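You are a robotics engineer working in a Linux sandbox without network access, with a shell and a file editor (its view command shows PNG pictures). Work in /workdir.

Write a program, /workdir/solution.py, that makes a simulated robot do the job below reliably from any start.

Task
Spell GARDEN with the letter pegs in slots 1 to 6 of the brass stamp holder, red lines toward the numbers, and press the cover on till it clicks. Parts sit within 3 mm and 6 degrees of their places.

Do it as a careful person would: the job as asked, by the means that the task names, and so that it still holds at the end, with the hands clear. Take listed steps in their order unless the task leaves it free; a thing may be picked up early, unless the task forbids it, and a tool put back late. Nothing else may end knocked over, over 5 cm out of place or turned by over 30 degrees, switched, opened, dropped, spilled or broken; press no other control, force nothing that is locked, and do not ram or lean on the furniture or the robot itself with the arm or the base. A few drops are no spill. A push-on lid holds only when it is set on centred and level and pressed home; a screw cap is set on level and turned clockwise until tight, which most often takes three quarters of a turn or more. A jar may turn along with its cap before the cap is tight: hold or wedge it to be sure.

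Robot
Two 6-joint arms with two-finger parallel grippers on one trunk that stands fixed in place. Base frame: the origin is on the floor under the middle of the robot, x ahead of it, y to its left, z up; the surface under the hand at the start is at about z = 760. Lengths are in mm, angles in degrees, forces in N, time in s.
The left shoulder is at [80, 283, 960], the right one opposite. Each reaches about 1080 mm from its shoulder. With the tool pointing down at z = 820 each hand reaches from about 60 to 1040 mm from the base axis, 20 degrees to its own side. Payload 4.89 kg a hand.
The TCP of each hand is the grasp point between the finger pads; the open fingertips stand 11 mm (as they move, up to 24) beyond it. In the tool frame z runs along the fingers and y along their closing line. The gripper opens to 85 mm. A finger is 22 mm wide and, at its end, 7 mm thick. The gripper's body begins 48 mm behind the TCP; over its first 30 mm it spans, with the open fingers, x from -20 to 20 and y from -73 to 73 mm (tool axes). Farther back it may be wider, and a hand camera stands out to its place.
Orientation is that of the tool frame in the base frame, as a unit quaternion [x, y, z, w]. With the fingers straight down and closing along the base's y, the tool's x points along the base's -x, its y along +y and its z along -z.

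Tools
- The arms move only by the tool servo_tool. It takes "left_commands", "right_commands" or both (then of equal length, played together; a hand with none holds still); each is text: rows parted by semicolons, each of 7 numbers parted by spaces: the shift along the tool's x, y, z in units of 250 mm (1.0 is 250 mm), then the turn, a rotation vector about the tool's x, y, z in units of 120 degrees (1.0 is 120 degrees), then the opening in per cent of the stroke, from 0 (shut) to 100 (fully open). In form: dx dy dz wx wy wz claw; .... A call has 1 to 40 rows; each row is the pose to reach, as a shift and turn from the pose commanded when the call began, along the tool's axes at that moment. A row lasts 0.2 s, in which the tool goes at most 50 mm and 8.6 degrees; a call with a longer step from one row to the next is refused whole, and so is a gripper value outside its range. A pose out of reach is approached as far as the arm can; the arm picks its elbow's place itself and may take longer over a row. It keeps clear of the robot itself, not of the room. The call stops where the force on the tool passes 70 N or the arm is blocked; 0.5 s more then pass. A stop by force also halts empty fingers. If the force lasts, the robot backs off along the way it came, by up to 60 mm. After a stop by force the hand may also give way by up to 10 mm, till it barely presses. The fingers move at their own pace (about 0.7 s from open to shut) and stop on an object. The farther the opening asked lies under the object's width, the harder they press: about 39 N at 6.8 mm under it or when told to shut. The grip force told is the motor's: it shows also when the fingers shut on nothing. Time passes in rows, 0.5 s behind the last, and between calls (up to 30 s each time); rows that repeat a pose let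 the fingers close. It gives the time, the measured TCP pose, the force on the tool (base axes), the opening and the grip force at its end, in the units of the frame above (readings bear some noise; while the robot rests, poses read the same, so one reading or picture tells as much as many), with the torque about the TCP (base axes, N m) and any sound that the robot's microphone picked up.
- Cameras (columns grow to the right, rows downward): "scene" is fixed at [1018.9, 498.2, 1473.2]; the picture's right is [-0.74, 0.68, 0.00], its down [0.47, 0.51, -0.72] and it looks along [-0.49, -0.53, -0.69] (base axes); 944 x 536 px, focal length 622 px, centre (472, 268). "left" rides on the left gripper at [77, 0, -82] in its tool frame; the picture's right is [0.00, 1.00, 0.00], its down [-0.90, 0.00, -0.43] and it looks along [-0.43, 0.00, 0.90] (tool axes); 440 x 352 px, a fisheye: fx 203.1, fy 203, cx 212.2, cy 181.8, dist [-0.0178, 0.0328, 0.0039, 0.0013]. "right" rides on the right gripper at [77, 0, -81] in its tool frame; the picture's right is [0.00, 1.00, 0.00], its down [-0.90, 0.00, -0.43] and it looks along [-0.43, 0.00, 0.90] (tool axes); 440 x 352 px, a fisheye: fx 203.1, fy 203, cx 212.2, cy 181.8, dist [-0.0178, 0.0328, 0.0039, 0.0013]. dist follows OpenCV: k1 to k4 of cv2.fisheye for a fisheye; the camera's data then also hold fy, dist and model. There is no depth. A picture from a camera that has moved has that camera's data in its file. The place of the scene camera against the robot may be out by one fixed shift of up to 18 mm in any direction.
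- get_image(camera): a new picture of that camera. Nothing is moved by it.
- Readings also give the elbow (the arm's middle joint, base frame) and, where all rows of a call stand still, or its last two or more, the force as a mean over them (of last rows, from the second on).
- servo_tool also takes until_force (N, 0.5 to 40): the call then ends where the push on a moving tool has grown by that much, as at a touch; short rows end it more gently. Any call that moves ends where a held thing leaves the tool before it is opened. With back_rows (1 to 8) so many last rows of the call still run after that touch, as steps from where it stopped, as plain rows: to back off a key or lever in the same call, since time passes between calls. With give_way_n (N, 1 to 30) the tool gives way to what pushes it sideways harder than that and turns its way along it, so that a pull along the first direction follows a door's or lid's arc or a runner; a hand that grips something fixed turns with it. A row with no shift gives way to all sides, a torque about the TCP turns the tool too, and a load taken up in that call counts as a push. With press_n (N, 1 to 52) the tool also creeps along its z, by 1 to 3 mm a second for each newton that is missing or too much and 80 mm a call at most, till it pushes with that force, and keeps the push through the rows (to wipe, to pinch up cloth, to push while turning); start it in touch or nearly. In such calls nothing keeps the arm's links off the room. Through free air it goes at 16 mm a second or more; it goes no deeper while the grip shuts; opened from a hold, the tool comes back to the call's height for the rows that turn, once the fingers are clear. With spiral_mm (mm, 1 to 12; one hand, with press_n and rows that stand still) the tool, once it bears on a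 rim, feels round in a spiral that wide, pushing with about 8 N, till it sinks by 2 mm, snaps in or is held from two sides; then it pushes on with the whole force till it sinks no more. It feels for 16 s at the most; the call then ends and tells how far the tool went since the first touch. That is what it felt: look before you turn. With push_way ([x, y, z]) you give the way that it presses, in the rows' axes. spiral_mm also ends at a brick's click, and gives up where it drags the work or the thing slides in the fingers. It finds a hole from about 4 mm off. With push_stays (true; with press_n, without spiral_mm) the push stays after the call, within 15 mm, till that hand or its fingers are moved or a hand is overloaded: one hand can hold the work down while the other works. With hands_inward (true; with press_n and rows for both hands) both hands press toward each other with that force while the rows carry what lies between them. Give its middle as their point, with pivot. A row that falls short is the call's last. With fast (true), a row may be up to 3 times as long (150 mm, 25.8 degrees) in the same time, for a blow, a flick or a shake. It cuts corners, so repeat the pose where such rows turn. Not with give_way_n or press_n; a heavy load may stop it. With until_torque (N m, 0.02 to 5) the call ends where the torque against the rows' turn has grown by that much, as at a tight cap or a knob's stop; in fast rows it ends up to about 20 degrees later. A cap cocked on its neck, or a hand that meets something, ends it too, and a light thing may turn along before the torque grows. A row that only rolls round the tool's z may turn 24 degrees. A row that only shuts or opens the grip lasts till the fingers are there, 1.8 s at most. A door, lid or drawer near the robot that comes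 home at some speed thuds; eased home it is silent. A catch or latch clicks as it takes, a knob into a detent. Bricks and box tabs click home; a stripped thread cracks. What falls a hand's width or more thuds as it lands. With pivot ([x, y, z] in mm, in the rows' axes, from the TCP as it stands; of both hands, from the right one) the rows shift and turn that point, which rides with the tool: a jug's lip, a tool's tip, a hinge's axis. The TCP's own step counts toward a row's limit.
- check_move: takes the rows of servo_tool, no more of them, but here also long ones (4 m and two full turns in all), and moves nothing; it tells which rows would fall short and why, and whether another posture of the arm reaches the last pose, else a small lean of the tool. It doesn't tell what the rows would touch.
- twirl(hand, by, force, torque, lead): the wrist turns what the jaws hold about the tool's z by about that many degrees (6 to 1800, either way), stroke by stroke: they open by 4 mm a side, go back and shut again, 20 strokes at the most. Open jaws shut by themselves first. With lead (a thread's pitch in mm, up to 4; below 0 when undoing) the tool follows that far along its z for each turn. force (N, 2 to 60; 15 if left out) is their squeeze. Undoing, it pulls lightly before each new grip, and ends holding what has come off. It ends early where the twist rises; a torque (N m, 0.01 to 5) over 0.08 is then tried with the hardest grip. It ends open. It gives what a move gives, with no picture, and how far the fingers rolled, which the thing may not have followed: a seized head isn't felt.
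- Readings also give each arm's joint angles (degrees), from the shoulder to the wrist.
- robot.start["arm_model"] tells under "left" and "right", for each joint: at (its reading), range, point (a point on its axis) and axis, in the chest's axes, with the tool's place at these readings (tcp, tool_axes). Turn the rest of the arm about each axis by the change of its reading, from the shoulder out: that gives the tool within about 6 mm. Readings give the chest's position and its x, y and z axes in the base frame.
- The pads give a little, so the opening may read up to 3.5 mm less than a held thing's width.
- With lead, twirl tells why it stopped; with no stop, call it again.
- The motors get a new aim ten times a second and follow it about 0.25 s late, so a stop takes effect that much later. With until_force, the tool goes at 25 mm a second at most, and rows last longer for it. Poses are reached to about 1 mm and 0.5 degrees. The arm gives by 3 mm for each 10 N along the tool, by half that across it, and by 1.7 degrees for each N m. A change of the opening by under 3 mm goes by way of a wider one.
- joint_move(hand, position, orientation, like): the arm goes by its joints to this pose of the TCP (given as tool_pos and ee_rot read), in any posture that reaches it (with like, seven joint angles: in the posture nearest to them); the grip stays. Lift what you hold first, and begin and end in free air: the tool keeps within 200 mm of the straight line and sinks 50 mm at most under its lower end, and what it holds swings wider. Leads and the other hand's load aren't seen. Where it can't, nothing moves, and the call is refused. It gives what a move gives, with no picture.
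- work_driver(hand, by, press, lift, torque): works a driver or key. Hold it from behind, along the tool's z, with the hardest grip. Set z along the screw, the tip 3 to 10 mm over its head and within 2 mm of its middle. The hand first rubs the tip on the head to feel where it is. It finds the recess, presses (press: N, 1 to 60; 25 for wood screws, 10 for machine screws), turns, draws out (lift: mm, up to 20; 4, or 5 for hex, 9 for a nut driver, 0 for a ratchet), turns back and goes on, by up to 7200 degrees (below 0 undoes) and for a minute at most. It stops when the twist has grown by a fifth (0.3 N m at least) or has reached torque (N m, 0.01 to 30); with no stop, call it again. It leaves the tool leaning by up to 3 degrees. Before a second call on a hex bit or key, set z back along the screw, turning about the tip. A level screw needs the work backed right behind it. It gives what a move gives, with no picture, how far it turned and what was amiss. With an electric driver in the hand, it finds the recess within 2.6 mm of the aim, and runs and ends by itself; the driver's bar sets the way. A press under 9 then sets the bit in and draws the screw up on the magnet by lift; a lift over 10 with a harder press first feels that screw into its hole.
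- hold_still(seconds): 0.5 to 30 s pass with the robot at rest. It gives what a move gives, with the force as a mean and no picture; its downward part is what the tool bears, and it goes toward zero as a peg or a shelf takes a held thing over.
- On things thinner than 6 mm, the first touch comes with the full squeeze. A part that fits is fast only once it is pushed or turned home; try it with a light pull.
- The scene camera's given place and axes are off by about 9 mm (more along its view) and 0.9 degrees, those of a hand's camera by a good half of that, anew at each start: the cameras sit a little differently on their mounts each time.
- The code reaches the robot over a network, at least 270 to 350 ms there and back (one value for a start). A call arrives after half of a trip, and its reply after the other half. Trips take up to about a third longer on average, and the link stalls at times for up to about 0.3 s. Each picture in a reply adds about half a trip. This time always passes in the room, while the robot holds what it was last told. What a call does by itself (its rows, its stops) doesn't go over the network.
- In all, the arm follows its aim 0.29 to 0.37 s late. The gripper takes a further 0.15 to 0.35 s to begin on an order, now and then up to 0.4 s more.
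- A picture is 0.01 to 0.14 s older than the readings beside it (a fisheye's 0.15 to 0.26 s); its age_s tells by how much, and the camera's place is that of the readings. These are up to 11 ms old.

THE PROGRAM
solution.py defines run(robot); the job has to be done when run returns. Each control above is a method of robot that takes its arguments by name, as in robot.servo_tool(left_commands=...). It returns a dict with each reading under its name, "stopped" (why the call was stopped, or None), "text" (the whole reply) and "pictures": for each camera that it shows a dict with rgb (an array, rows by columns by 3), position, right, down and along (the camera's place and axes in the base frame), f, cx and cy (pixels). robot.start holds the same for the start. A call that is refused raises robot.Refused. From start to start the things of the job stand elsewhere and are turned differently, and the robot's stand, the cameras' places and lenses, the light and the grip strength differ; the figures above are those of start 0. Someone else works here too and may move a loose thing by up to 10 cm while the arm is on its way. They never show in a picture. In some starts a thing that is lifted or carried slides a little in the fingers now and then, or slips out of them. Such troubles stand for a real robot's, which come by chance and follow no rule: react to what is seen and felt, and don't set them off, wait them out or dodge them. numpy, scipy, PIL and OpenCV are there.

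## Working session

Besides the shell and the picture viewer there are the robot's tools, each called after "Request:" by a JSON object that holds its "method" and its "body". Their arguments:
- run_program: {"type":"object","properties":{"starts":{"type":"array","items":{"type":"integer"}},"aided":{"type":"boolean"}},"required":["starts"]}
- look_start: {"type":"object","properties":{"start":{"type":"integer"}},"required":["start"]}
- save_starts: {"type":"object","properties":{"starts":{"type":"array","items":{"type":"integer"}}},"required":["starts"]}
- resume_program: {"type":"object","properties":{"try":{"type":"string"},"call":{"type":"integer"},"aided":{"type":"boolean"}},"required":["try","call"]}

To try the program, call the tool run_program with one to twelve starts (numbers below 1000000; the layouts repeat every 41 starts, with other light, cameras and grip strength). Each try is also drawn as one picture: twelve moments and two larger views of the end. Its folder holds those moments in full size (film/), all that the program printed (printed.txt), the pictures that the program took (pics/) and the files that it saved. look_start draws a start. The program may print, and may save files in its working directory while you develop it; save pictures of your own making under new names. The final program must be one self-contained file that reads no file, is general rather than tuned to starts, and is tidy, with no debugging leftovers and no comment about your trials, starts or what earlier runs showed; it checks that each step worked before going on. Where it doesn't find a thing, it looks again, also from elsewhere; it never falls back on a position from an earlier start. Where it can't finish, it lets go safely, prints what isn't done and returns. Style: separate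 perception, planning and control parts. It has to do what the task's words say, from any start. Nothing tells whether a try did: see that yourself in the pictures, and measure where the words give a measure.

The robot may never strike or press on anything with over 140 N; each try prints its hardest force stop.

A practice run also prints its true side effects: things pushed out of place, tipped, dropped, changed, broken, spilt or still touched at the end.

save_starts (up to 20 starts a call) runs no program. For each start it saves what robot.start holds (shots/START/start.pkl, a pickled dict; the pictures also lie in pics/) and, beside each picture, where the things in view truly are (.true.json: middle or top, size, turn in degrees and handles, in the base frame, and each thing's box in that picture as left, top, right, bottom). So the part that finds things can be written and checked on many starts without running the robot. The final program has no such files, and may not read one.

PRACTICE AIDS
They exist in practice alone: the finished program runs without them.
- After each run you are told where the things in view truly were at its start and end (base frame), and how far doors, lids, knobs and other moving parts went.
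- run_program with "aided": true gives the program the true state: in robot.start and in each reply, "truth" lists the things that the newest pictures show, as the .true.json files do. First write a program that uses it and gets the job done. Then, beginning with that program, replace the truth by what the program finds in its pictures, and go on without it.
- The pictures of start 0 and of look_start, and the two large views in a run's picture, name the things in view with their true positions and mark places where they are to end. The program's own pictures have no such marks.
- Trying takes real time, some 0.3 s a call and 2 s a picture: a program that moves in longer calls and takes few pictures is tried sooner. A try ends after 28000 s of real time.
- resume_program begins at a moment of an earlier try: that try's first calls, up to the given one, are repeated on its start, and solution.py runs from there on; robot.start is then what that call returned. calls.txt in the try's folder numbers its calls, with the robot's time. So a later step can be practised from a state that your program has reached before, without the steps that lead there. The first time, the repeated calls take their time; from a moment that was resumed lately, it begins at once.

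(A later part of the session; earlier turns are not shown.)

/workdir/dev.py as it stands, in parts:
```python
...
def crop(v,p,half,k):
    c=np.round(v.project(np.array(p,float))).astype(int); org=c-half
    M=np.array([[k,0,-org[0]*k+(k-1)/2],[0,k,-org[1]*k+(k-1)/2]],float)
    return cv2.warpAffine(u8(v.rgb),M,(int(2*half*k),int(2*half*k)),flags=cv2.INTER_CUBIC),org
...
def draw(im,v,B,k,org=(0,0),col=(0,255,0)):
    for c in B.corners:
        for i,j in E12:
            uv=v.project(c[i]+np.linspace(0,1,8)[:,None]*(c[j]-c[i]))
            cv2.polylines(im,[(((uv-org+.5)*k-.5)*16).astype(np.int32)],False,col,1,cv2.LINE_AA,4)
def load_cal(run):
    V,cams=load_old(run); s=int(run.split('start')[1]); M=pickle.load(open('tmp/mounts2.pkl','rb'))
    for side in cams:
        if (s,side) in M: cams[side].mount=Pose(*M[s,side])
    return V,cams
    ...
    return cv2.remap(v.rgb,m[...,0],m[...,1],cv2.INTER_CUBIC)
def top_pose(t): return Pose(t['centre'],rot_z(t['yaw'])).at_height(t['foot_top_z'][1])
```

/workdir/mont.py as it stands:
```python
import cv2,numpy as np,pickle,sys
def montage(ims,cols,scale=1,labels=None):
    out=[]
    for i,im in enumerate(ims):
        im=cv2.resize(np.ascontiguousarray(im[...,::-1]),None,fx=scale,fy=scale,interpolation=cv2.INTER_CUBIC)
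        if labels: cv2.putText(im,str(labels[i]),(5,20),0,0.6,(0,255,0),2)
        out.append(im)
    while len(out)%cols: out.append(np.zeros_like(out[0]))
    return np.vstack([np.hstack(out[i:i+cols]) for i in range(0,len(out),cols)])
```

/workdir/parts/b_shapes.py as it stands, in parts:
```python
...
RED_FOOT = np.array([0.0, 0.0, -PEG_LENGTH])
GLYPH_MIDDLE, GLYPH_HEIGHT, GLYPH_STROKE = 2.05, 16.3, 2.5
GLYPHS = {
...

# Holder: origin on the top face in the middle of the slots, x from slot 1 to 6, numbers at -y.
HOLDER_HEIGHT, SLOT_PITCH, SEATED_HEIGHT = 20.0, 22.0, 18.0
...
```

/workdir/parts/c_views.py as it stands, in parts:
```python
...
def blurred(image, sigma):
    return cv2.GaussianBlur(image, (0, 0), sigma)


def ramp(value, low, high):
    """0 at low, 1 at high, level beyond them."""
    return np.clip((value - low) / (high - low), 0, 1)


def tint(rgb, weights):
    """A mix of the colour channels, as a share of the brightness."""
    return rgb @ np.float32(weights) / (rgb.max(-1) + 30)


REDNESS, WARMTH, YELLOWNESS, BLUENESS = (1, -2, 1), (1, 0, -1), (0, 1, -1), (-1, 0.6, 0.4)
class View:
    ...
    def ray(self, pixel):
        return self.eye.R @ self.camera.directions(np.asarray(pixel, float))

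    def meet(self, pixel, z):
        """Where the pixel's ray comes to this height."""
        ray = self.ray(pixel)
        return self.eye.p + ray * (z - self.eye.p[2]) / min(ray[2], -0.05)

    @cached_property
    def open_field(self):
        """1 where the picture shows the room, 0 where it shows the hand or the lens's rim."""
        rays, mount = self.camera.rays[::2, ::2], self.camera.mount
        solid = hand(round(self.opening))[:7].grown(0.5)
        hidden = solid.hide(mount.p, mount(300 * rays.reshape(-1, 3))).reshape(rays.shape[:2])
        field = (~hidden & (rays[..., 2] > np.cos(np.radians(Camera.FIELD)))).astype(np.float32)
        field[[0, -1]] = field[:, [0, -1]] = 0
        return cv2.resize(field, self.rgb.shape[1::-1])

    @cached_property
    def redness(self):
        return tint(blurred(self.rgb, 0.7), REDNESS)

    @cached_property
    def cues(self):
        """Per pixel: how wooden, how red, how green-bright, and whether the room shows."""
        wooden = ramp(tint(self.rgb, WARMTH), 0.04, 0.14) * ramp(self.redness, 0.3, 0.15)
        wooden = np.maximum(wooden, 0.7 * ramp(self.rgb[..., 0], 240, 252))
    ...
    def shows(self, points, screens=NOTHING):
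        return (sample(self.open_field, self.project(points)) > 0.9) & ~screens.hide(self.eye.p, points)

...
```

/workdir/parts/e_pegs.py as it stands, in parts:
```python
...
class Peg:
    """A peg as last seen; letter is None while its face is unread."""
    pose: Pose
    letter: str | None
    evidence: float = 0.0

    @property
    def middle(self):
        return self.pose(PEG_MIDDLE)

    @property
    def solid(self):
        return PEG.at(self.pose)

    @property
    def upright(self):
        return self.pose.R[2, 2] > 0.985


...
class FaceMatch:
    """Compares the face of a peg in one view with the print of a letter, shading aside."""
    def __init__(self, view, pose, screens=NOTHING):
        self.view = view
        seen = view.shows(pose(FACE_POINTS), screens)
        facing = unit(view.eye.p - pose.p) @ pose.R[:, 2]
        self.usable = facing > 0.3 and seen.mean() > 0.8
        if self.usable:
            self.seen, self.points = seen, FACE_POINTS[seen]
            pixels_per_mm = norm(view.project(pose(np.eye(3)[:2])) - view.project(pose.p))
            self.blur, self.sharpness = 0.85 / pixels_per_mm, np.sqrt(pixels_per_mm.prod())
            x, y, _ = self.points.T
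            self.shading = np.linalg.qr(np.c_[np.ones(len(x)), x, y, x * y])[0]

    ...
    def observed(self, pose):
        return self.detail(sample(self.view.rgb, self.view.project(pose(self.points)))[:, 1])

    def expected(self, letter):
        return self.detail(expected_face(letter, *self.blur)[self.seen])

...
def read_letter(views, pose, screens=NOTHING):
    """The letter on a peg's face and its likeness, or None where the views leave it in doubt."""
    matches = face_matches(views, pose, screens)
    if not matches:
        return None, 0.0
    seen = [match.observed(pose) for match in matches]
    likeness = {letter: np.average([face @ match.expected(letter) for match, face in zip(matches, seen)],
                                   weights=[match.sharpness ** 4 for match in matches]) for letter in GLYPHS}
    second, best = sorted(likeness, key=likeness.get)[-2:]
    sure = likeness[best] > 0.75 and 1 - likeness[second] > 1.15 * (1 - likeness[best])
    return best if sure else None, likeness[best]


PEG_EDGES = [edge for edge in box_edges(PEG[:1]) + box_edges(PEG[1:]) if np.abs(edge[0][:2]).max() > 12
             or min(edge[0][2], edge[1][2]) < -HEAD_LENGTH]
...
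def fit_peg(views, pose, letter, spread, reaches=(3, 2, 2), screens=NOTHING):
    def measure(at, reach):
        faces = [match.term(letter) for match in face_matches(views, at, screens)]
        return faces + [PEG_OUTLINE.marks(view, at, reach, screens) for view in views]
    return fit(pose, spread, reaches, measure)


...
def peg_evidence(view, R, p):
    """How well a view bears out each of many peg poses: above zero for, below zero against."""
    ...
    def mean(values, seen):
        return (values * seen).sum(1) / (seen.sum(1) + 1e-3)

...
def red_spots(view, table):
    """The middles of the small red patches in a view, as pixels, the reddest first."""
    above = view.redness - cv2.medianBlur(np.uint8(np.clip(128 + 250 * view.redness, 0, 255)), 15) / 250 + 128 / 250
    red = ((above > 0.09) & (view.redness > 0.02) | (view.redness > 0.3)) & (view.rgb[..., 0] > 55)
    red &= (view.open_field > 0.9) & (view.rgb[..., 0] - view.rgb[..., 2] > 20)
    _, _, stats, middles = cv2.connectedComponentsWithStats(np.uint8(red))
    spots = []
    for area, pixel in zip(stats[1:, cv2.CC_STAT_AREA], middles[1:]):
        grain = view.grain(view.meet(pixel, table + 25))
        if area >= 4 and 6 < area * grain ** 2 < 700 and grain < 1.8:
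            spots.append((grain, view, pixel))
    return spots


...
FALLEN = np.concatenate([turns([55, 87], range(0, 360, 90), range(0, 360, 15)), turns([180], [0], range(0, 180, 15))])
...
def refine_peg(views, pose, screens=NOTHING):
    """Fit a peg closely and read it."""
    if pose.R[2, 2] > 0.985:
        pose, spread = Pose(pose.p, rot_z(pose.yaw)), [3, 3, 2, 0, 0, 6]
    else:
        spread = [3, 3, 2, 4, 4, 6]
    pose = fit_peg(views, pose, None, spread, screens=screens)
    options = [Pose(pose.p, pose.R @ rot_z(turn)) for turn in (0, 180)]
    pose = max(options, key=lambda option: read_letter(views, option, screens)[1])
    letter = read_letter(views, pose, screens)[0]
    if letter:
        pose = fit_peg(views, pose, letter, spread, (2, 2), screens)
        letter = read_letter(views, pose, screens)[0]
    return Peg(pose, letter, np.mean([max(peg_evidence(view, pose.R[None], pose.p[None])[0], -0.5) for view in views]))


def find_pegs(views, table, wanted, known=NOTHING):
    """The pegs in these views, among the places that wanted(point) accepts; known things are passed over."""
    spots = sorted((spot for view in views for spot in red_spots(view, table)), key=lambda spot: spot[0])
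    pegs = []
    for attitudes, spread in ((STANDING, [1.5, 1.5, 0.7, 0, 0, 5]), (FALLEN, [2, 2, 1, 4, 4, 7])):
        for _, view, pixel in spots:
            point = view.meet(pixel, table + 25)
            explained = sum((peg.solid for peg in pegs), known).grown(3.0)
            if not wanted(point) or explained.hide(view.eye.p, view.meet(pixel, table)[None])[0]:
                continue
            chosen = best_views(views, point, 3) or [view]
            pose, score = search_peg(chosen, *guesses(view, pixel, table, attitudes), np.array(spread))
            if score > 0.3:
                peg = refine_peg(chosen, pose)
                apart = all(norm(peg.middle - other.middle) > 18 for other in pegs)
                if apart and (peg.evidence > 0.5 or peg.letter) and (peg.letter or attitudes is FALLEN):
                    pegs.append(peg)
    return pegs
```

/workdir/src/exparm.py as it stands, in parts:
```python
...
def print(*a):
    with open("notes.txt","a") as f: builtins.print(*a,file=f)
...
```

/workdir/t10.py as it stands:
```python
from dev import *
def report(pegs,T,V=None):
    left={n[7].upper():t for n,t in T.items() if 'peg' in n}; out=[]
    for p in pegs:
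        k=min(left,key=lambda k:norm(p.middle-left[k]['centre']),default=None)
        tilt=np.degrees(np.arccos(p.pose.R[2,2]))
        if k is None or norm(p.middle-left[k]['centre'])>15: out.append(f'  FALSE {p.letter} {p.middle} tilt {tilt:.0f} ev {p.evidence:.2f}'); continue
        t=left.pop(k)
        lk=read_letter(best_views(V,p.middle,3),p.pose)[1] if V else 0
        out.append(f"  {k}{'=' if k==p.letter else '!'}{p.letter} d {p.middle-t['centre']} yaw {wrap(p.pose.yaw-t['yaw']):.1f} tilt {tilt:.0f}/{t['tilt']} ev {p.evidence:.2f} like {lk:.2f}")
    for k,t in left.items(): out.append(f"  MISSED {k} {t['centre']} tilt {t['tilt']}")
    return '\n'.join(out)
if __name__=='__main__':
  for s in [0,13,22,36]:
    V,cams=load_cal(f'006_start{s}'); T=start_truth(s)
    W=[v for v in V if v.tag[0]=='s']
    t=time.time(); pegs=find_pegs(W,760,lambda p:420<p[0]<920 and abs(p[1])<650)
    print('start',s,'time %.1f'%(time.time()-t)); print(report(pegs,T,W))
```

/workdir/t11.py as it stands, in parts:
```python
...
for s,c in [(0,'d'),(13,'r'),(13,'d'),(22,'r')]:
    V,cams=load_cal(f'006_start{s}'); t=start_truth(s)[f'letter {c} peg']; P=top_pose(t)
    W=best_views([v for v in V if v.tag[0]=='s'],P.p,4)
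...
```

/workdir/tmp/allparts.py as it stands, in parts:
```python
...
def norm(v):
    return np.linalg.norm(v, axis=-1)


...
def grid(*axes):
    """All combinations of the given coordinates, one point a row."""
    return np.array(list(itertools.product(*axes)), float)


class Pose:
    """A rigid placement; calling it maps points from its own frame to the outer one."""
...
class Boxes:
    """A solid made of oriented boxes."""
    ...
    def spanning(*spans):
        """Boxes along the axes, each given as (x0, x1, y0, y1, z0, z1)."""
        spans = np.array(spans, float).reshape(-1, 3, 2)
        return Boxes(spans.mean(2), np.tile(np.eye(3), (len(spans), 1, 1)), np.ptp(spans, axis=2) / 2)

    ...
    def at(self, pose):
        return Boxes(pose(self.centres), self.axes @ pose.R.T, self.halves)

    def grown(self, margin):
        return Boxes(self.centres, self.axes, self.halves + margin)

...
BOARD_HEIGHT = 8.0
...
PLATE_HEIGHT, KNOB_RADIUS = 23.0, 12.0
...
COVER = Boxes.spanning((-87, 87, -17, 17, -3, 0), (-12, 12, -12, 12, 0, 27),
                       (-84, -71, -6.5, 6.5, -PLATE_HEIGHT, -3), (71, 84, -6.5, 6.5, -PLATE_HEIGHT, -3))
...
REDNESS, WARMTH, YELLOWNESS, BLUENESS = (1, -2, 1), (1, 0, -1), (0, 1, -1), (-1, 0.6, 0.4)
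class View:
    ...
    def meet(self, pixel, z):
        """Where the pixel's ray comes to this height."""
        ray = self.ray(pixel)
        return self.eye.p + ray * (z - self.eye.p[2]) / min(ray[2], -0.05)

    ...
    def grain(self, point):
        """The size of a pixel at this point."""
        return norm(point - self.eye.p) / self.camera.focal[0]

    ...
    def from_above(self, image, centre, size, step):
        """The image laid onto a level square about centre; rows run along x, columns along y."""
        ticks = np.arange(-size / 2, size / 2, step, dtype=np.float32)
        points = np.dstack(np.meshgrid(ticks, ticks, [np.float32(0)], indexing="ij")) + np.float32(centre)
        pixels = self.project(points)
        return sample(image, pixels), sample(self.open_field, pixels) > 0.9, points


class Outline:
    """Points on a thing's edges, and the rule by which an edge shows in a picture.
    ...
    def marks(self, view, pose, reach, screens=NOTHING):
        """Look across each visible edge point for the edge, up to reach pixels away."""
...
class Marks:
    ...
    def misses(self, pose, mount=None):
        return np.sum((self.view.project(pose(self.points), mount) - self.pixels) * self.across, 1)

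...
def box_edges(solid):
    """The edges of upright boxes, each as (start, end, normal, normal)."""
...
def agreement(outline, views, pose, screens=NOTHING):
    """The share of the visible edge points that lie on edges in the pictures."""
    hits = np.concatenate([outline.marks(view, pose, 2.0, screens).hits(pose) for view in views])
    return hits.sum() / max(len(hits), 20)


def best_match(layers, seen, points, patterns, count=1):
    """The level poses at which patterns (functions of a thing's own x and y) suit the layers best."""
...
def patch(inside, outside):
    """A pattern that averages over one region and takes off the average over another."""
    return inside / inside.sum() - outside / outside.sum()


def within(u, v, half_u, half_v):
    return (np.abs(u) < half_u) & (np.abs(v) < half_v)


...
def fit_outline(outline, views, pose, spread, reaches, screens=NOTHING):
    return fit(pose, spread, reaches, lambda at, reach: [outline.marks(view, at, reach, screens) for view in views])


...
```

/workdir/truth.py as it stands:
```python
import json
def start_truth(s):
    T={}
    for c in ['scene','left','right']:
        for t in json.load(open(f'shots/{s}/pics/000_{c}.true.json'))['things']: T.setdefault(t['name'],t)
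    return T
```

View /workdir/tmp/a.png

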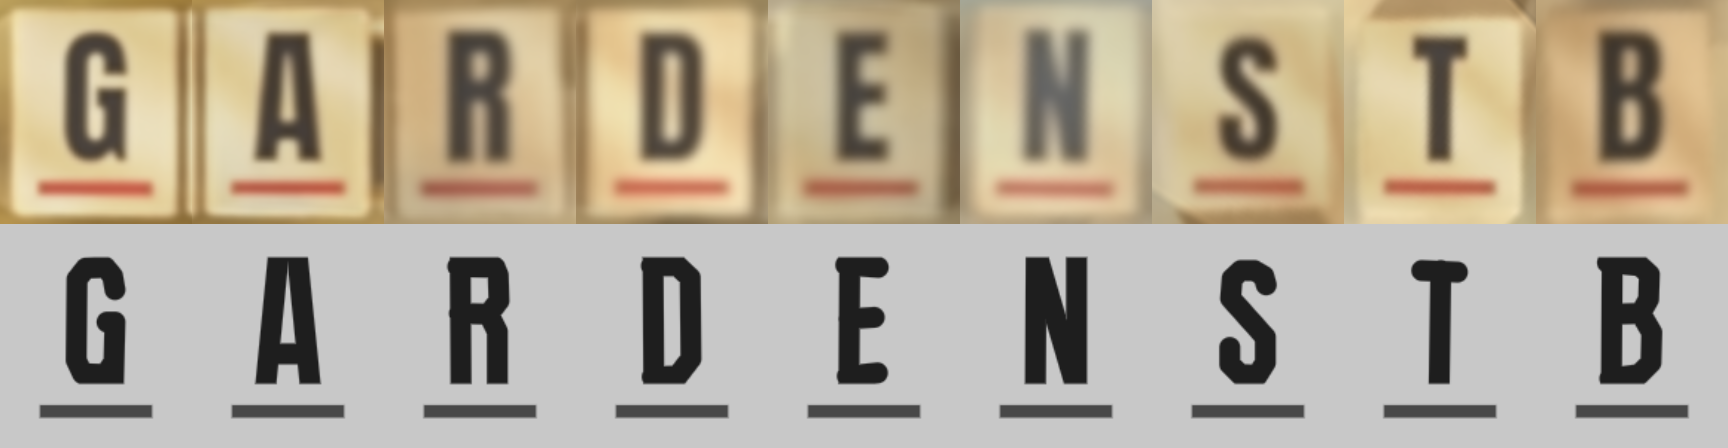

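```bash
cd /workdir && python - <<'E'
s=open('parts/b_shapes.py').read()
a=s.index('GLYPH_MIDDLE'); b=s.index('# Holder:')
s=s[:a]+'''GLYPH_MIDDLE, GLYPH_HEIGHT, GLYPH_STROKE = 1.95, 15.9, 2.6
GLYPHS = {
    "G": [[(2.4, 3.9), (2.2, 5.6), (1.2, 6.7), (-1.3, 6.7), (-2.4, 5.2), (-2.4, -5.2), (-1.5, -6.8), (1.2, -6.8),
           (2.3, -5.3)], [(2.3, -8), (2.3, -0.2), (1.4, -0.2)]],
    "A": [[(-2.8, -8), (-1.1, 8)], [(2.8, -8), (1.1, 8)], [(-2, -4.2), (2, -4.2)]],
    "R": [[(-2.4, -8), (-2.4, 8)], [(-2.4, 6.8), (1.4, 6.8), (2.3, 5.7), (2.3, 2.5), (1.1, 0.8), (-2.4, 0.8)],
          [(1.1, 0.8), (2.2, -1.4), (2.3, -8)]],
    "D": [[(-2.4, -8), (-2.4, 8)], [(-2.4, 6.9), (0.8, 6.9), (2.4, 5.2), (2.4, -5), (0.8, -6.9), (-2.4, -6.9)]],
    "E": [[(-1.8, -8), (-1.8, 8)], [(-1.8, 6.8), (1.8, 6.8)], [(-1.8, 0.3), (1.3, 0.3)], [(-1.8, -6.8), (1.8, -6.8)]],
    "N": [[(-2.6, -8), (-2.6, 8)], [(-2.3, 8), (2.3, -8)], [(2.6, -8), (2.6, 8)]],
    "S": [[(2.3, 4.6), (2, 5.9), (0.8, 6.8), (-0.9, 6.8), (-2.1, 5.6), (-2.2, 3), (2.2, -2), (2.3, -5.3), (1.2, -6.8),
           (-1, -6.8), (-2.3, -5.5), (-2.3, -3.4)]],
    "T": [[(-2.3, 6.7), (2.3, 6.7)], [(0, 6.7), (0, -8)]],
    "B": [[(-2.5, -8), (-2.5, 8)], [(-2.5, 6.9), (1, 6.9), (2.2, 5.8), (2.1, 2.7), (1.1, 0.9), (-2.5, 0.9)],
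          [(1.1, 0.9), (2.5, -1.5), (2.5, -5.3), (0.9, -6.9), (-2.5, -6.9)]],
}

'''+s[b:]
open('parts/b_shapes.py','w').write(s)
s=open('parts/e_pegs.py').read()
s=s.replace("0.85 / pixels_per_mm","0.9 / pixels_per_mm")
s=s.replace('''    def expected(self, letter):''','''    def likeness(self, pose):
        """The best correlation with each letter, within a small shift."""
        seen = np.array([self.observed(pose @ Pose(shift)) for shift in 0.3 * grid(range(-3, 4), range(-3, 4), [0])])
        return np.array([(seen @ self.expected(letter)).max() for letter in GLYPHS])

    def expected(self, letter):''')
a=s.index("    seen = [match.observed(pose) for"); b=s.index("PEG_EDGES =")
s=s[:a]+'''    likeness = np.average([match.likeness(pose) for match in matches], 0, [match.sharpness ** 4 for match in matches])
    second, best = np.sort(likeness)[-2:]
    sure = best > 0.8 and 1 - second > 1.25 * (1 - best)
    return list(GLYPHS)[likeness.argmax()] if sure else None, best


'''+s[b:]
s=s.replace('''    above = view.redness - cv2.medianBlur(np.uint8(np.clip(128 + 250 * view.redness, 0, 255)), 15) / 250 + 128 / 250
    red = ((above > 0.09) & (view.redness > 0.02) | (view.redness > 0.3)) & (view.rgb[..., 0] > 55)
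    red &= (view.open_field > 0.9) & (view.rgb[..., 0] - view.rgb[..., 2] > 20)
''','''    red = (view.cues[..., 1] > 0.35) & (view.rgb[..., 0] - view.rgb[..., 2] > 20) & (view.open_field > 0.9)
''')
open('parts/e_pegs.py','w').write(s)
s=open('parts/c_views.py').read()
a=s.index("    @cached_property\n    def redness"); b=s.index("    @cached_property\n    def slopes")
s=s[:a]+'''    @cached_property
    def cues(self):
        """Per pixel: how wooden, how red, how green-bright, and whether the room shows."""
        redness = tint(blurred(self.rgb, 0.7), REDNESS)
        around = (cv2.medianBlur(np.uint8(np.clip(128 + 250 * redness, 0, 255)), 15) - np.float32(128)) / 250
        red = ramp(redness - np.clip(around, -0.15, 0.1), 0.02, 0.25)
        wooden = ramp(tint(self.rgb, WARMTH), 0.04, 0.14) * ramp(redness, 0.3, 0.15)
        wooden = np.maximum(wooden, 0.7 * ramp(self.rgb[..., 0], 240, 252))
        return np.dstack([wooden, red, blurred(self.rgb[..., 1], 0.8), self.open_field])

'''+s[b:]
open('parts/c_views.py','w').write(s)
s=open('parts/e_pegs.py').read()
s=s.replace('''                apart = all(norm(peg.middle - other.middle) > 18 for other in pegs)
                if apart and (peg.evidence > 0.5 or peg.letter) and (peg.letter or attitudes is FALLEN):
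                    pegs.append(peg)
''','''                believed = peg.likeness > 0.85 or attitudes is FALLEN and peg.evidence > 0.6
                if believed and all(norm(peg.middle - other.middle) > 18 for other in pegs):
                    pegs.append(peg)
''')
s=s.replace('''    letter = read_letter(views, pose, screens)[0]
    if letter:
        pose = fit_peg(views, pose, letter, spread, (2, 2), screens)
        letter = read_letter(views, pose, screens)[0]
    return Peg(pose, letter, np.mean([max(peg_evidence(view, pose.R[None], pose.p[None])[0], -0.5) for view in views]))
''','''    pose = fit_peg(views, pose, read_letter(views, pose, screens)[0], spread, (2, 2), screens)
    evidence = np.mean([max(peg_evidence(view, pose.R[None], pose.p[None])[0], -0.5) for view in views])
    return Peg(pose, *read_letter(views, pose, screens), evidence)
''').replace("    evidence: float = 0.0\n","    likeness: float = 0.0\n    evidence: float = 0.0\n")
open('parts/e_pegs.py','w').write(s)
E
python t10.py
cat > t13.py <<'E'
from dev import *
rec=[]
for run in ['005_start0','006_start0','006_start13','006_start22','006_start36']:
    V,cams=load_cal(run); s=int(run.split('start')[1]); T=start_truth(s)
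    for v in V:
        for i,c in enumerate(GLYPHS):
            t=T.get(f'letter {c.lower()} peg')
            if t['tilt']: continue
            P=top_pose(t); m=FaceMatch(v,P)
            if not m.usable: continue
            P=fit_peg([v],P,None,[2,2,1,0,0,3]); l=m.likeness(P); o=np.delete(l,i)
            rec.append((m.sharpness,l[i],(1-o.max())/(1-l[i]),i,np.delete(np.arange(9),i)[o.argmax()]))
rec=np.array(rec)
for lo,hi in [(0,.45),(.45,.55),(.55,.7),(.7,.9),(.9,2)]:
    r=rec[(rec[:,0]>lo)&(rec[:,0]<=hi)]; print(lo,len(r),'like',np.percentile(r[:,1],[2,10,50]),'ratio',np.percentile(r[:,2],[0,2,10,50]))
G=list(GLYPHS)
print([(G[int(r[3])],G[int(r[4])],r[:3]) for r in rec if r[2]<.9 and r[1]>.6])
E
python t13.py
```

```text
start 0 time 4.8
  D=D d [-1.15  0.41 -1.02] yaw -0.0 tilt 0/0 ev 1.33 like 0.98
  T=T d [-0.65  0.45 -1.87] yaw 0.2 tilt 0/0 ev 0.91 like 0.97
  S=S d [-0.34 -0.07 -1.18] yaw 0.7 tilt 0/0 ev 1.26 like 0.98
  E=E d [-0.91  0.57 -1.29] yaw 0.5 tilt 0/0 ev 1.01 like 0.99
  B=B d [-1.18 -0.42  0.59] yaw 0.0 tilt 0/0 ev 1.32 like 0.98
  N=N d [-1.14  0.04  0.06] yaw 1.3 tilt 0/0 ev 1.07 like 0.99
  A!None d [-1.48 -0.13 -0.51] yaw 119.6 tilt 92/90 ev 1.21 like 0.00
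  R!None d [-0.09  0.   -3.81] yaw -179.3 tilt 179/180 ev 1.65 like 0.00
  G!None d [-0.01  0.49 -2.72] yaw 35.0 tilt 86/81 ev 1.28 like 0.00
  FALSE None [725.73  29.49 771.49] tilt 97 ev 0.62
  FALSE None [718.62 -32.84 771.36] tilt 92 ev 0.68
  FALSE None [711.56 -60.27 772.79] tilt 79 ev 0.66
  FALSE None [724.47 -11.43 771.09] tilt 95 ev 0.69
start 13 time 5.2
  S=S d [-0.04  0.12 -0.11] yaw 1.5 tilt 0/0 ev 0.98 like 0.98
  G=G d [-0.21 -0.32  0.01] yaw 0.6 tilt 0/0 ev 1.33 like 0.98
  D=D d [ 0.06 -0.33  0.43] yaw 0.6 tilt 0/0 ev 1.01 like 0.98
  R=R d [-0.56 -1.08  0.74] yaw 1.6 tilt 0/0 ev 1.48 like 0.98
  T=T d [-0.57  0.58  0.31] yaw 1.3 tilt 0/0 ev 0.85 like 0.97
  N=N d [-0.18 -0.63  0.42] yaw 0.6 tilt 0/0 ev 1.29 like 0.99
  B=B d [-0.45 -0.41  0.8 ] yaw -0.4 tilt 0/0 ev 1.39 like 0.98
  A!None d [-0.94  0.8   0.1 ] yaw 168.8 tilt 89/90 ev 1.00 like 0.00
  E!None d [0.53 0.3  0.76] yaw -105.1 tilt 91/90 ev 1.19 like 0.86
  FALSE S [609.82  78.21 772.56] tilt 93 ev 0.51
  FALSE None [629.52  69.9  783.97] tilt 75 ev 0.71
start 22 time 3.6
  B=B d [-0.56  0.61 -0.13] yaw 0.4 tilt 0/0 ev 1.17 like 0.97
  G=G d [-0.33  0.21  1.05] yaw 0.6 tilt 0/0 ev 1.39 like 0.98
  E=E d [0.5  0.54 1.01] yaw -0.7 tilt 0/0 ev 1.26 like 0.99
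  T=T d [-0.59  0.26  0.13] yaw 0.2 tilt 0/0 ev 1.16 like 0.98
  S=S d [-0.41 -0.13  0.74] yaw 1.7 tilt 0/0 ev 1.11 like 0.98
  R=R d [-0.1   0.86  1.32] yaw -0.2 tilt 0/0 ev 1.37 like 0.98
  N!None d [-0.27 -0.05  0.07] yaw -56.7 tilt 94/90 ev 1.07 like 0.00
  FALSE None [627.26 -51.47 770.56] tilt 85 ev 0.61
  D!None d [-0.61 -0.83 -0.06] yaw 178.9 tilt 84/82 ev 1.02 like 0.00
  FALSE None [ 703.34 -113.99  773.57] tilt 80 ev 0.65
  A!None d [ 1.39 -0.76 -1.02] yaw -177.9 tilt 95/90 ev 1.37 like 0.00
  FALSE None [655.19 -67.19 767.63] tilt 90 ev 0.64
start 36 time 5.4
  E=E d [-0.65 -0.1   0.15] yaw -0.3 tilt 0/0 ev 1.85 like 0.98
  S=S d [0.24 0.35 0.5 ] yaw 1.5 tilt 0/0 ev 1.23 like 0.97
  T=T d [-0.29  0.23  0.56] yaw -0.3 tilt 0/0 ev 0.98 like 0.96
  D=D d [-0.68  0.13  0.55] yaw 0.5 tilt 0/0 ev 1.11 like 0.96
  G=G d [-0.3   0.3  -0.17] yaw -0.0 tilt 0/0 ev 1.28 like 0.96
  B=B d [-1.22 -0.22  2.16] yaw -1.8 tilt 0/0 ev 0.65 like 0.96
  R=R d [-1.13 -0.37  1.46] yaw 0.7 tilt 0/0 ev 1.60 like 0.97
  A=A d [-0.14  0.49  0.3 ] yaw 0.8 tilt 0/0 ev 1.17 like 0.97
  FALSE None [634.77  32.09 783.74] tilt 89 ev 0.90
  FALSE None [630.85  12.76 785.57] tilt 90 ev 0.71
  FALSE None [627.47  -8.22 783.44] tilt 95 ev 0.83
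  N=N d [-0.75  0.29 -0.44] yaw 2.6 tilt 48/50 ev 1.28 like 0.94
  FALSE None [639.35  77.81 768.5 ] tilt 95 ev 0.64
0 43 like [-0.24  0.74  0.92] ratio [0.55 0.62 0.75 1.05]
0.45 53 like [0.8  0.91 0.96] ratio [0.73 0.9  1.06 1.52]
0.55 83 like [0.94 0.95 0.97] ratio [0.96 1.11 1.24 1.94]
0.7 81 like [0.95 0.96 0.98] ratio [1.18 1.27 1.43 2.78]
0.9 35 like [0.96 0.97 0.98] ratio [1.53 1.64 2.06 4.21]
[('D', 'R', array([0.42, 0.92, 0.86])), ('S', 'T', array([0.35, 0.76, 0.64])), ('D', 'N', array([0.43, 0.88, 0.84])), ('D', 'T', array([0.44, 0.82, 0.74])), ('T', 'E', array([0.4 , 0.88, 0.81])), ('G', 'E', array([0.36, 0.88, 0.83])), ('D', 'B', array([0.47, 0.97, 0.73])), ('S', 'T', array([0.44, 0.86, 0.71])), ('G', 'B', array([0.52, 0.96, 0.9 ])), ('E', 'B', array([0.31, 0.74, 0.71])), ('G', 'A', array([0.41, 0.9 , 0.89])), ('S', 'E', array([0.3 , 0.93, 0.86])), ('D', 'A', array([0.43, 0.87, 0.86])), ('E', 'T', array([0.34, 0.68, 0.55]))]
```

```bash
cd /workdir && sed -i 's/    sure = best > 0.8 and 1 - second > 1.25 \* (1 - best)/    sure = best > 0.85 and 1 - second > 1.25 * (1 - best) and max(match.sharpness for match in matches) > 0.55/' parts/e_pegs.py && cat >> parts/d_holder.py <<'E'


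def bluer_inside(inner, outer):
    return norm(inner - outer) * ramp(tint(inner, BLUENESS) - tint(outer, BLUENESS), -0.005, 0.03)


COVER_OUTLINE = Outline(box_edges(COVER[:1]), 4.0, bluer_inside, rim_only=True, solid=COVER[1:2].grown(1.5))


def spot_cover(view, table):
    """A rough pose of the cover in one view, and how well it suits."""
    centre = view.meet((view.camera.centre[0], 130), table + BOARD_HEIGHT / 2 + PLATE_HEIGHT)
    rgb, seen, points = view.from_above(blurred(view.rgb, 0.8), centre, 520, 2.5)
    blue = tint(rgb, BLUENESS)

    def plate(u, v):
        return patch(within(u, v, 85, 15) & (np.abs(u) > 18), within(u, v, 97, 27) & ~within(u, v, 90, 20))

    return best_match([ramp(blue, 0.0, 0.1) + ramp(blue, -0.15, 0.0) / 2], seen, points, [plate])
E
cat > t14.py <<'E'
from dev import *
import allparts as A
ims=[]
for s in [0,13,22,36]:
    V,cams=load_cal(f'006_start{s}'); t=start_truth(s)['clear cover']; print(s,t['centre'],t['yaw'],t['tilt'],t['foot_top_z'])
    if s==0: V+=load_cal('005_start0')[0]
    good=[]
    for v in V:
        c,sc=spot_cover(v,760); ok=norm(c.p[:2]-t['centre'][:2])<25
        f=fit_outline(COVER_OUTLINE,[v],c,[8,8,3,0,0,3],(8,5,3,2)); ag=agreement(COVER_OUTLINE,[v],f)
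        if ok or sc>.3: print('  ',v.side,v.tag,'OK' if ok else '--',c.p,round(c.yaw),'%.2f'%sc,f.p,'%.2f'%ag)
        if ok and ag>.6 and v.side=='right': good.append(v); best=f
    for th in (2,3,4,5):
        O=Outline(box_edges(Boxes.spanning((-87,87,-17,17,-th,0))),4.0,bluer_inside,rim_only=True,solid=COVER[1:2].grown(1.5))
        f=fit_outline(O,good,best,[8,8,6,3,3,3],(4,3,2,2)); ms=np.concatenate([(lambda m:m.misses(f)[m.weight>0])(O.marks(v,f,2)) for v in good])
        print('   th',th,f.p,f.R[2],round(f.yaw,2),'mean miss %.2f abs %.2f'%(np.median(ms),np.median(abs(ms))))
    for v in sorted(good,key=lambda v:v.grain(f.p))[:3]:
        im,org=crop(v,f.p,110,3); draw(im,v,COVER.at(f),3,org); ims.append(im)
cv2.imwrite('tmp/a.png',montage(ims,3,1))
E
python t14.py
```

```text
0 [713.0, -245.0, 793.0] -93.0 0 [768.0, 818.0]
   right s500,-450 -- [ 790.45 -395.49  787.  ] 90 0.69 [ 805.65 -392.58  789.46] 0.13
   right s690,-450 -- [ 978.57 -391.81  787.  ] 90 0.69 [ 958.64 -395.5   784.46] 0.20
   right s690,-300 OK [ 712.72 -242.85  787.  ] 87 0.76 [ 711.91 -245.77  791.27] 1.00
   right s500,-300 -- [ 789.37 -343.13  787.  ] 90 0.66 [ 806.42 -359.    789.26] 0.20
   right s500,-150 -- [ 790.37 -192.25  787.  ] 90 0.67 [ 809.64 -218.74  784.55] 0.43
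   right s690,-150 OK [ 713.17 -249.71  787.  ] 87 0.82 [ 712.13 -245.5   790.25] 1.00
   right s690,0 -- [979.4  -47.55 787.  ] 90 0.53 [982.71 -47.71 788.34] 0.21
   right s500,0 -- [793.15 -46.73 787.  ] 90 0.62 [807.55 -54.61 787.54] 0.65
   right h0,0 -- [819.8  -71.43 787.  ] 159 0.49 [819.8  -78.11 781.67] 0.16
   right h0,25 -- [ 730.45 -141.75  787.  ] 75 0.52 [ 732.33 -136.86  787.91] 0.31
   right h0,-20 -- [943.1  -52.26 787.  ] 90 0.48 [950.63 -68.25 792.26] 0.27
   right h-80,0 -- [ 732.18 -131.27  787.  ] 72 0.49 [ 736.91 -120.32  783.01] 0.35
   right h80,0 -- [ 861.5  -125.12  787.  ] 24 0.54 [ 850.85 -125.85  790.04] 0.17
   left s500,600 -- [791.61 550.16 787.  ] 90 0.37 [771.8  549.69 783.69] 0.05
   left s690,600 -- [832.91 354.06 787.  ] 0 0.68 [829.65 372.68 785.98] 0.43
   left s690,450 -- [837.4  305.77 787.  ] 138 0.40 [836.27 307.62 785.2 ] 0.17
   left s500,450 -- [787.99 401.71 787.  ] 90 0.43 [766.79 402.49 786.46] 0.21
   left s500,300 -- [601.83  60.77 787.  ] 0 0.46 [600.87  46.56 785.59] 0.24
   left s690,300 -- [846.41  55.96 787.  ] 3 0.48 [845.04  62.53 784.71] 0.09
   left s690,150 -- [832.38 -88.75 787.  ] 0 0.64 [839.8  -96.97 784.85] 0.37
   left s500,150 -- [785.46 100.   787.  ] 90 0.59 [782.27 101.32 788.36] 0.42
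   left h0,0 -- [824.86 -79.8  787.  ] 162 0.50 [818.67 -82.22 783.38] 0.22
   left h0,-20 -- [941.7  -56.47 787.  ] 90 0.49 [952.67 -66.72 790.53] 0.28
   left h-80,0 -- [ 731.86 -131.05  787.  ] 72 0.46 [ 736.2  -119.51  783.01] 0.32
   left h80,0 -- [ 859.56 -125.58  787.  ] 24 0.52 [ 850.42 -124.27  790.86] 0.17
   right h300 -- [890.37 -69.41 787.  ] 90 0.57 [909.91 -68.15 789.3 ] 0.21
   right h200 -- [890.73 -49.36 787.  ] 90 0.55 [901.33 -50.83 784.97] 0.32
   right h160 -- [813.08 -40.18 787.  ] 78 0.57 [821.65 -40.29 787.81] 0.76
   right h150 -- [ 813.76 -111.76  787.  ] 147 0.51 [ 808.16 -114.45  786.83] 0.14
   right h130 -- [ 928.03 -119.46  787.  ] 90 0.47 [ 911.41 -115.74  793.88] 0.34
   right c200 OK [ 713.65 -242.18  787.  ] 87 0.74 [ 711.47 -245.69  791.98] 0.78
   right c160 -- [ 915.01 -273.89  787.  ] 90 0.63 [ 923.56 -287.98  790.93] 0.38
   right n170 -- [ 761.68 -206.72  787.  ] 90 0.72 [ 763.35 -206.79  787.29] 0.54
   right r200 -- [ 795.37 -390.28  787.  ] 90 0.66 [ 806.06 -387.22  789.22] 0.15
   right r150 -- [ 749.45 -417.11  787.  ] 90 0.68 [ 750.35 -417.22  787.15] 0.06
   left t300 -- [717.31  24.46 787.  ] 0 0.50 [719.44  14.08 789.47] 0.13
   left t200 -- [746.86  66.32 787.  ] 99 0.44 [741.4   53.58 800.18] 0.27
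   left t160 -- [743.08  85.91 787.  ] 108 0.52 [744.53  80.46 791.36] 0.39
   left a170 -- [773.73 -70.66 787.  ] 90 0.53 [772.54 -79.57 788.41] 0.42
   th 2 [ 712.17 -245.59  791.97] [-0.    0.11  0.99] 87.31 mean miss 0.03 abs 0.19
   th 3 [ 712.3  -245.54  792.3 ] [-0.    0.14  0.99] 87.32 mean miss 0.06 abs 0.21
   th 4 [ 712.4  -245.52  792.04] [-0.    0.14  0.99] 87.37 mean miss 0.10 abs 0.25
   th 5 [ 712.4  -245.56  791.53] [-0.    0.11  0.99] 87.41 mean miss 0.11 abs 0.27
13 [651.0, -237.0, 789.0] 111.0 3 [760.0, 819.0]
   right s500,-450 -- [ 699.88 -258.24  787.  ] 48 0.65 [ 712.22 -257.9   787.26] 0.12
   right s690,-450 -- [ 978.24 -397.45  787.  ] 90 0.57 [ 958.27 -390.61  811.11] 0.13
   right s690,-300 OK [ 652.2  -235.74  787.  ] 111 0.81 [ 650.63 -235.77  790.52] 1.00
   right s500,-300 OK [ 649.15 -237.24  787.  ] 108 0.62 [ 650.18 -235.31  786.53] 0.95
   right s500,-150 OK [ 648.46 -235.34  787.  ] 108 0.71 [ 651.89 -236.96  783.37] 0.92
   right s690,-150 OK [ 650.58 -235.74  787.  ] 111 0.83 [ 649.41 -236.58  784.74] 0.96
   right s690,0 OK [ 653.93 -231.05  787.  ] 117 0.50 [ 652.54 -238.43  790.03] 0.83
   right s500,0 -- [784.69 -42.94 787.  ] 90 0.51 [767.41 -52.15 784.03] 0.49
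   right h0,0 -- [853.52 117.87 787.  ] 90 0.55 [858.65 118.38 787.77] 0.23
   right h0,25 -- [728.71  81.2  787.  ] 90 0.54 [732.13  81.23 787.29] 0.03
   right h0,-20 -- [ 779.77 -177.18  787.  ] 0 0.46 [ 794.09 -171.53  784.46] 0.27
   right h-80,0 -- [858.86  71.03 787.  ] 90 0.38 [839.52  70.85 798.93] 0.29
   right h80,0 -- [769.81 -24.16 787.  ] 24 0.43 [772.74 -31.86 787.72] 0.11
   left s500,600 -- [687.99 414.11 787.  ] 129 0.46 [690.04 409.98 787.85] 0.09
   left s690,600 -- [851.61 849.79 787.  ] 174 0.46 [851.72 836.96 785.32] 0.29
   left s690,450 -- [714.77 213.38 787.  ] 0 0.45 [717.12 220.64 785.93] 0.20
   left s500,450 -- [662.23 207.01 787.  ] 0 0.63 [661.76 216.6  786.15] 0.40
   left s500,300 -- [687.02 114.99 787.  ] 129 0.55 [700.09 122.56 787.44] 0.14
   left s690,300 -- [844.03  65.7  787.  ] 0 0.49 [852.54  44.47 789.69] 0.18
   left s690,150 -- [857.22 -88.02 787.  ] 0 0.49 [875.77 -93.45 790.8 ] 0.32
   left s500,150 -- [792.28  87.13 787.  ] 90 0.48 [790.36  90.75 788.31] 0.40
   left h0,0 -- [770.28  -3.98 787.  ] 153 0.45 [758.99  -5.75 784.38] 0.11
   left h0,25 -- [723.81  80.24 787.  ] 90 0.55 [723.81  80.24 787.  ] 0.00
   left h0,-20 -- [850.39 111.59 787.  ] 90 0.55 [848.94 104.17 787.85] 0.24
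   left h-80,0 -- [808.85  12.09 787.  ] 177 0.41 [803.02   6.75 782.38] 0.19
   left h80,0 -- [764.52 -17.76 787.  ] 27 0.35 [766.23 -21.16 787.35] 0.07
   th 2 [ 650.41 -237.01  786.97] [ 0.05 -0.02  1.  ] 110.82 mean miss -0.24 abs 0.35
   th 3 [ 650.39 -236.9   787.32] [ 0.05 -0.01  1.  ] 110.8 mean miss -0.12 abs 0.28
   th 4 [ 650.38 -236.78  787.72] [0.05 0.   1.  ] 110.8 mean miss 0.04 abs 0.23
   th 5 [ 650.43 -236.66  788.08] [0.05 0.02 1.  ] 110.8 mean miss 0.16 abs 0.26
22 [730.0, -309.0, 793.0] -85.0 0 [768.0, 818.0]
   right s500,-450 -- [ 794.62 -396.83  787.  ] 90 0.51 [ 780.34 -394.39  784.99] 0.27
   right s690,-450 -- [ 984.3  -401.13  787.  ] 90 0.46 [ 990.38 -400.52  788.32] 0.10
   right s690,-300 OK [ 729.73 -311.53  787.  ] 96 0.59 [ 730.66 -309.74  787.97] 0.89
   right s500,-300 -- [ 788.95 -357.13  787.  ] 90 0.52 [ 780.96 -368.86  785.93] 0.29
   right s500,-150 -- [ 650.28 -387.53  787.  ] 0 0.52 [ 651.92 -392.02  786.82] 0.48
   right s690,-150 OK [ 731.18 -323.44  787.  ] 96 0.66 [ 729.16 -311.75  787.53] 0.87
   right s690,0 -- [ 840.98 -242.33  787.  ] 0 0.38 [ 827.97 -249.64  785.27] 0.23
   right s500,0 -- [ 684.69 -182.03  787.  ] 126 0.39 [ 691.58 -177.48  787.2 ] 0.07
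   right h0,0 -- [ 866.25 -108.65  787.  ] 90 0.41 [ 866.19 -106.69  786.83] 0.17
   right h0,25 -- [765.7  -72.16 787.  ] 90 0.45 [763.95 -71.9  786.88] 0.04
   right h0,-20 -- [ 791.12 -321.26  787.  ] 177 0.31 [ 795.52 -301.27  792.47] 0.23
   right h-80,0 -- [ 706.75 -198.75  787.  ] 108 0.36 [ 704.64 -197.18  787.5 ] 0.18
   right h80,0 -- [ 818.73 -177.15  787.  ] 24 0.35 [ 819.25 -178.85  788.59] 0.09
   left s500,600 -- [658.46 363.77 787.  ] 0 0.37 [666.73 349.58 789.77] 0.36
   left s690,600 -- [907.55 688.47 787.  ] 6 0.71 [933.2  694.38 777.92] 0.09
   left s690,450 -- [881.93 640.88 787.  ] 60 0.47 [894.08 635.24 787.49] 0.25
   left s500,450 -- [786.5  400.87 787.  ] 90 0.36 [775.23 399.32 785.15] 0.07
   left s500,300 -- [659.29  58.35 787.  ] 0 0.44 [658.52  47.36 789.14] 0.12
   left s690,300 -- [738.69  58.8  787.  ] 0 0.36 [737.38  59.67 786.89] 0.07
   left s690,150 -- [600.92 -37.52 787.  ] 120 0.38 [600.49 -46.65 788.33] 0.31
   left s500,150 -- [687.37 -29.2  787.  ] 135 0.46 [685.18 -30.85 787.03] 0.52
   left h0,0 -- [ 864.63 -107.25  787.  ] 90 0.35 [ 863.67 -104.35  785.9 ] 0.10
   left h0,25 -- [767.69 -72.25 787.  ] 90 0.42 [761.73 -71.85 786.63] 0.00
   left h0,-20 -- [894.08 -53.51 787.  ] 90 0.36 [896.17 -63.54 788.39] 0.18
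   left h-80,0 -- [ 709.1  -201.88  787.  ] 108 0.34 [ 705.16 -201.36  790.15] 0.11
   left h80,0 -- [ 826.64 -179.53  787.  ] 27 0.36 [ 844.03 -171.16  790.22] 0.13
   th 2 [ 729.79 -310.16  789.26] [0.01 0.12 0.99] 94.76 mean miss 0.18 abs 0.51
   th 3 [ 729.93 -310.3   789.38] [0.01 0.13 0.99] 94.78 mean miss 0.24 abs 0.53
   th 4 [ 729.98 -310.47  789.49] [0.02 0.11 0.99] 94.84 mean miss 0.34 abs 0.57
   th 5 [ 729.88 -310.65  789.76] [0.02 0.05 1.  ] 94.86 mean miss 0.47 abs 0.60
36 [521.0, -84.0, 785.0] 86.0 0 [760.0, 810.0]
   right s500,-450 -- [ 783.79 -414.11  787.  ] 90 0.49 [ 802.12 -424.65  791.15] 0.16
   right s690,-450 -- [ 899.92 -198.12  787.  ] 177 0.43 [ 897.01 -190.7   792.63] 0.77
   right s690,-300 -- [902.43 -51.23 787.  ] 3 0.53 [923.54 -38.58 778.28] 0.79
   right s500,-300 -- [ 513.11 -175.93  787.  ] 87 0.60 [ 513.79 -175.55  783.05] 0.50
   right s500,-150 OK [519.86 -83.95 787.  ] 84 1.00 [520.87 -84.64 782.79] 1.00
   right s690,-150 -- [ 963.17 -198.37  787.  ] 90 0.42 [ 955.95 -201.4   794.25] 0.24
   right s690,0 -- [ 914.32 -197.88  787.  ] 138 0.44 [ 930.28 -187.31  784.9 ] 0.31
   right s500,0 OK [520.79 -85.03 787.  ] 84 1.00 [520.3  -84.69 783.5 ] 1.00
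   right h0,0 -- [527.77   9.03 787.  ] 90 0.69 [528.96   8.86 785.23] 0.41
   right h0,25 OK [525.72 -82.65 787.  ] 84 1.05 [522.06 -84.08 785.47] 0.93
   right h0,-20 -- [525.66  12.06 787.  ] 90 0.69 [528.51   9.35 783.13] 0.39
   right h-80,0 -- [530.37   9.69 787.  ] 87 0.53 [529.94  10.1  785.98] 0.41
   right h80,0 -- [520.7    9.53 787.  ] 96 0.50 [526.89   9.69 797.79] 0.14
   left s500,600 -- [794.19 543.33 787.  ] 90 0.35 [783.79 542.92 785.4 ] 0.09
   left s690,600 -- [827.7  358.53 787.  ] 0 0.58 [829.84 346.25 789.47] 0.48
   left s690,450 -- [828.89 202.85 787.  ] 0 0.47 [819.62 207.21 786.15] 0.27
   left s500,450 -- [642.17 214.24 787.  ] 0 0.49 [640.43 218.49 784.84] 0.52
   left s500,300 -- [729.5  201.63 787.  ] 162 0.45 [726.04 199.26 789.5 ] 0.17
   left s690,300 -- [822.28  53.33 787.  ] 0 0.51 [813.99  45.   787.58] 0.24
   left s690,150 -- [987.02  90.23 787.  ] 90 0.44 [976.44  84.36 786.25] 0.40
   left s500,150 -- [525.61  10.45 787.  ] 87 0.50 [527.15   7.38 782.35] 0.41
   left h0,0 -- [530.93   9.81 787.  ] 87 0.69 [528.88   9.11 784.45] 0.42
   left h0,25 OK [523.89 -83.52 787.  ] 84 1.08 [521.5  -83.54 784.73] 0.86
   left h0,-20 -- [529.51  11.91 787.  ] 87 0.69 [528.07   7.38 782.3 ] 0.41
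   left h-80,0 -- [536.23   8.57 787.  ] 78 0.52 [529.36   9.74 784.36] 0.38
   left h80,0 -- [521.99  15.1  787.  ] 96 0.51 [526.65  20.28 798.07] 0.11
   th 2 [520.84 -84.67 782.91] [-0.01  0.08  1.  ] 85.71 mean miss -0.05 abs 0.18
   th 3 [520.77 -84.71 783.23] [-0.01  0.05  1.  ] 85.72 mean miss -0.01 abs 0.17
   th 4 [520.66 -84.75 783.55] [-0.01  0.02  1.  ] 85.72 mean miss 0.04 abs 0.18
   th 5 [520.51 -84.8  783.86] [-0.   -0.01  1.  ] 85.71 mean miss 0.06 abs 0.19
```

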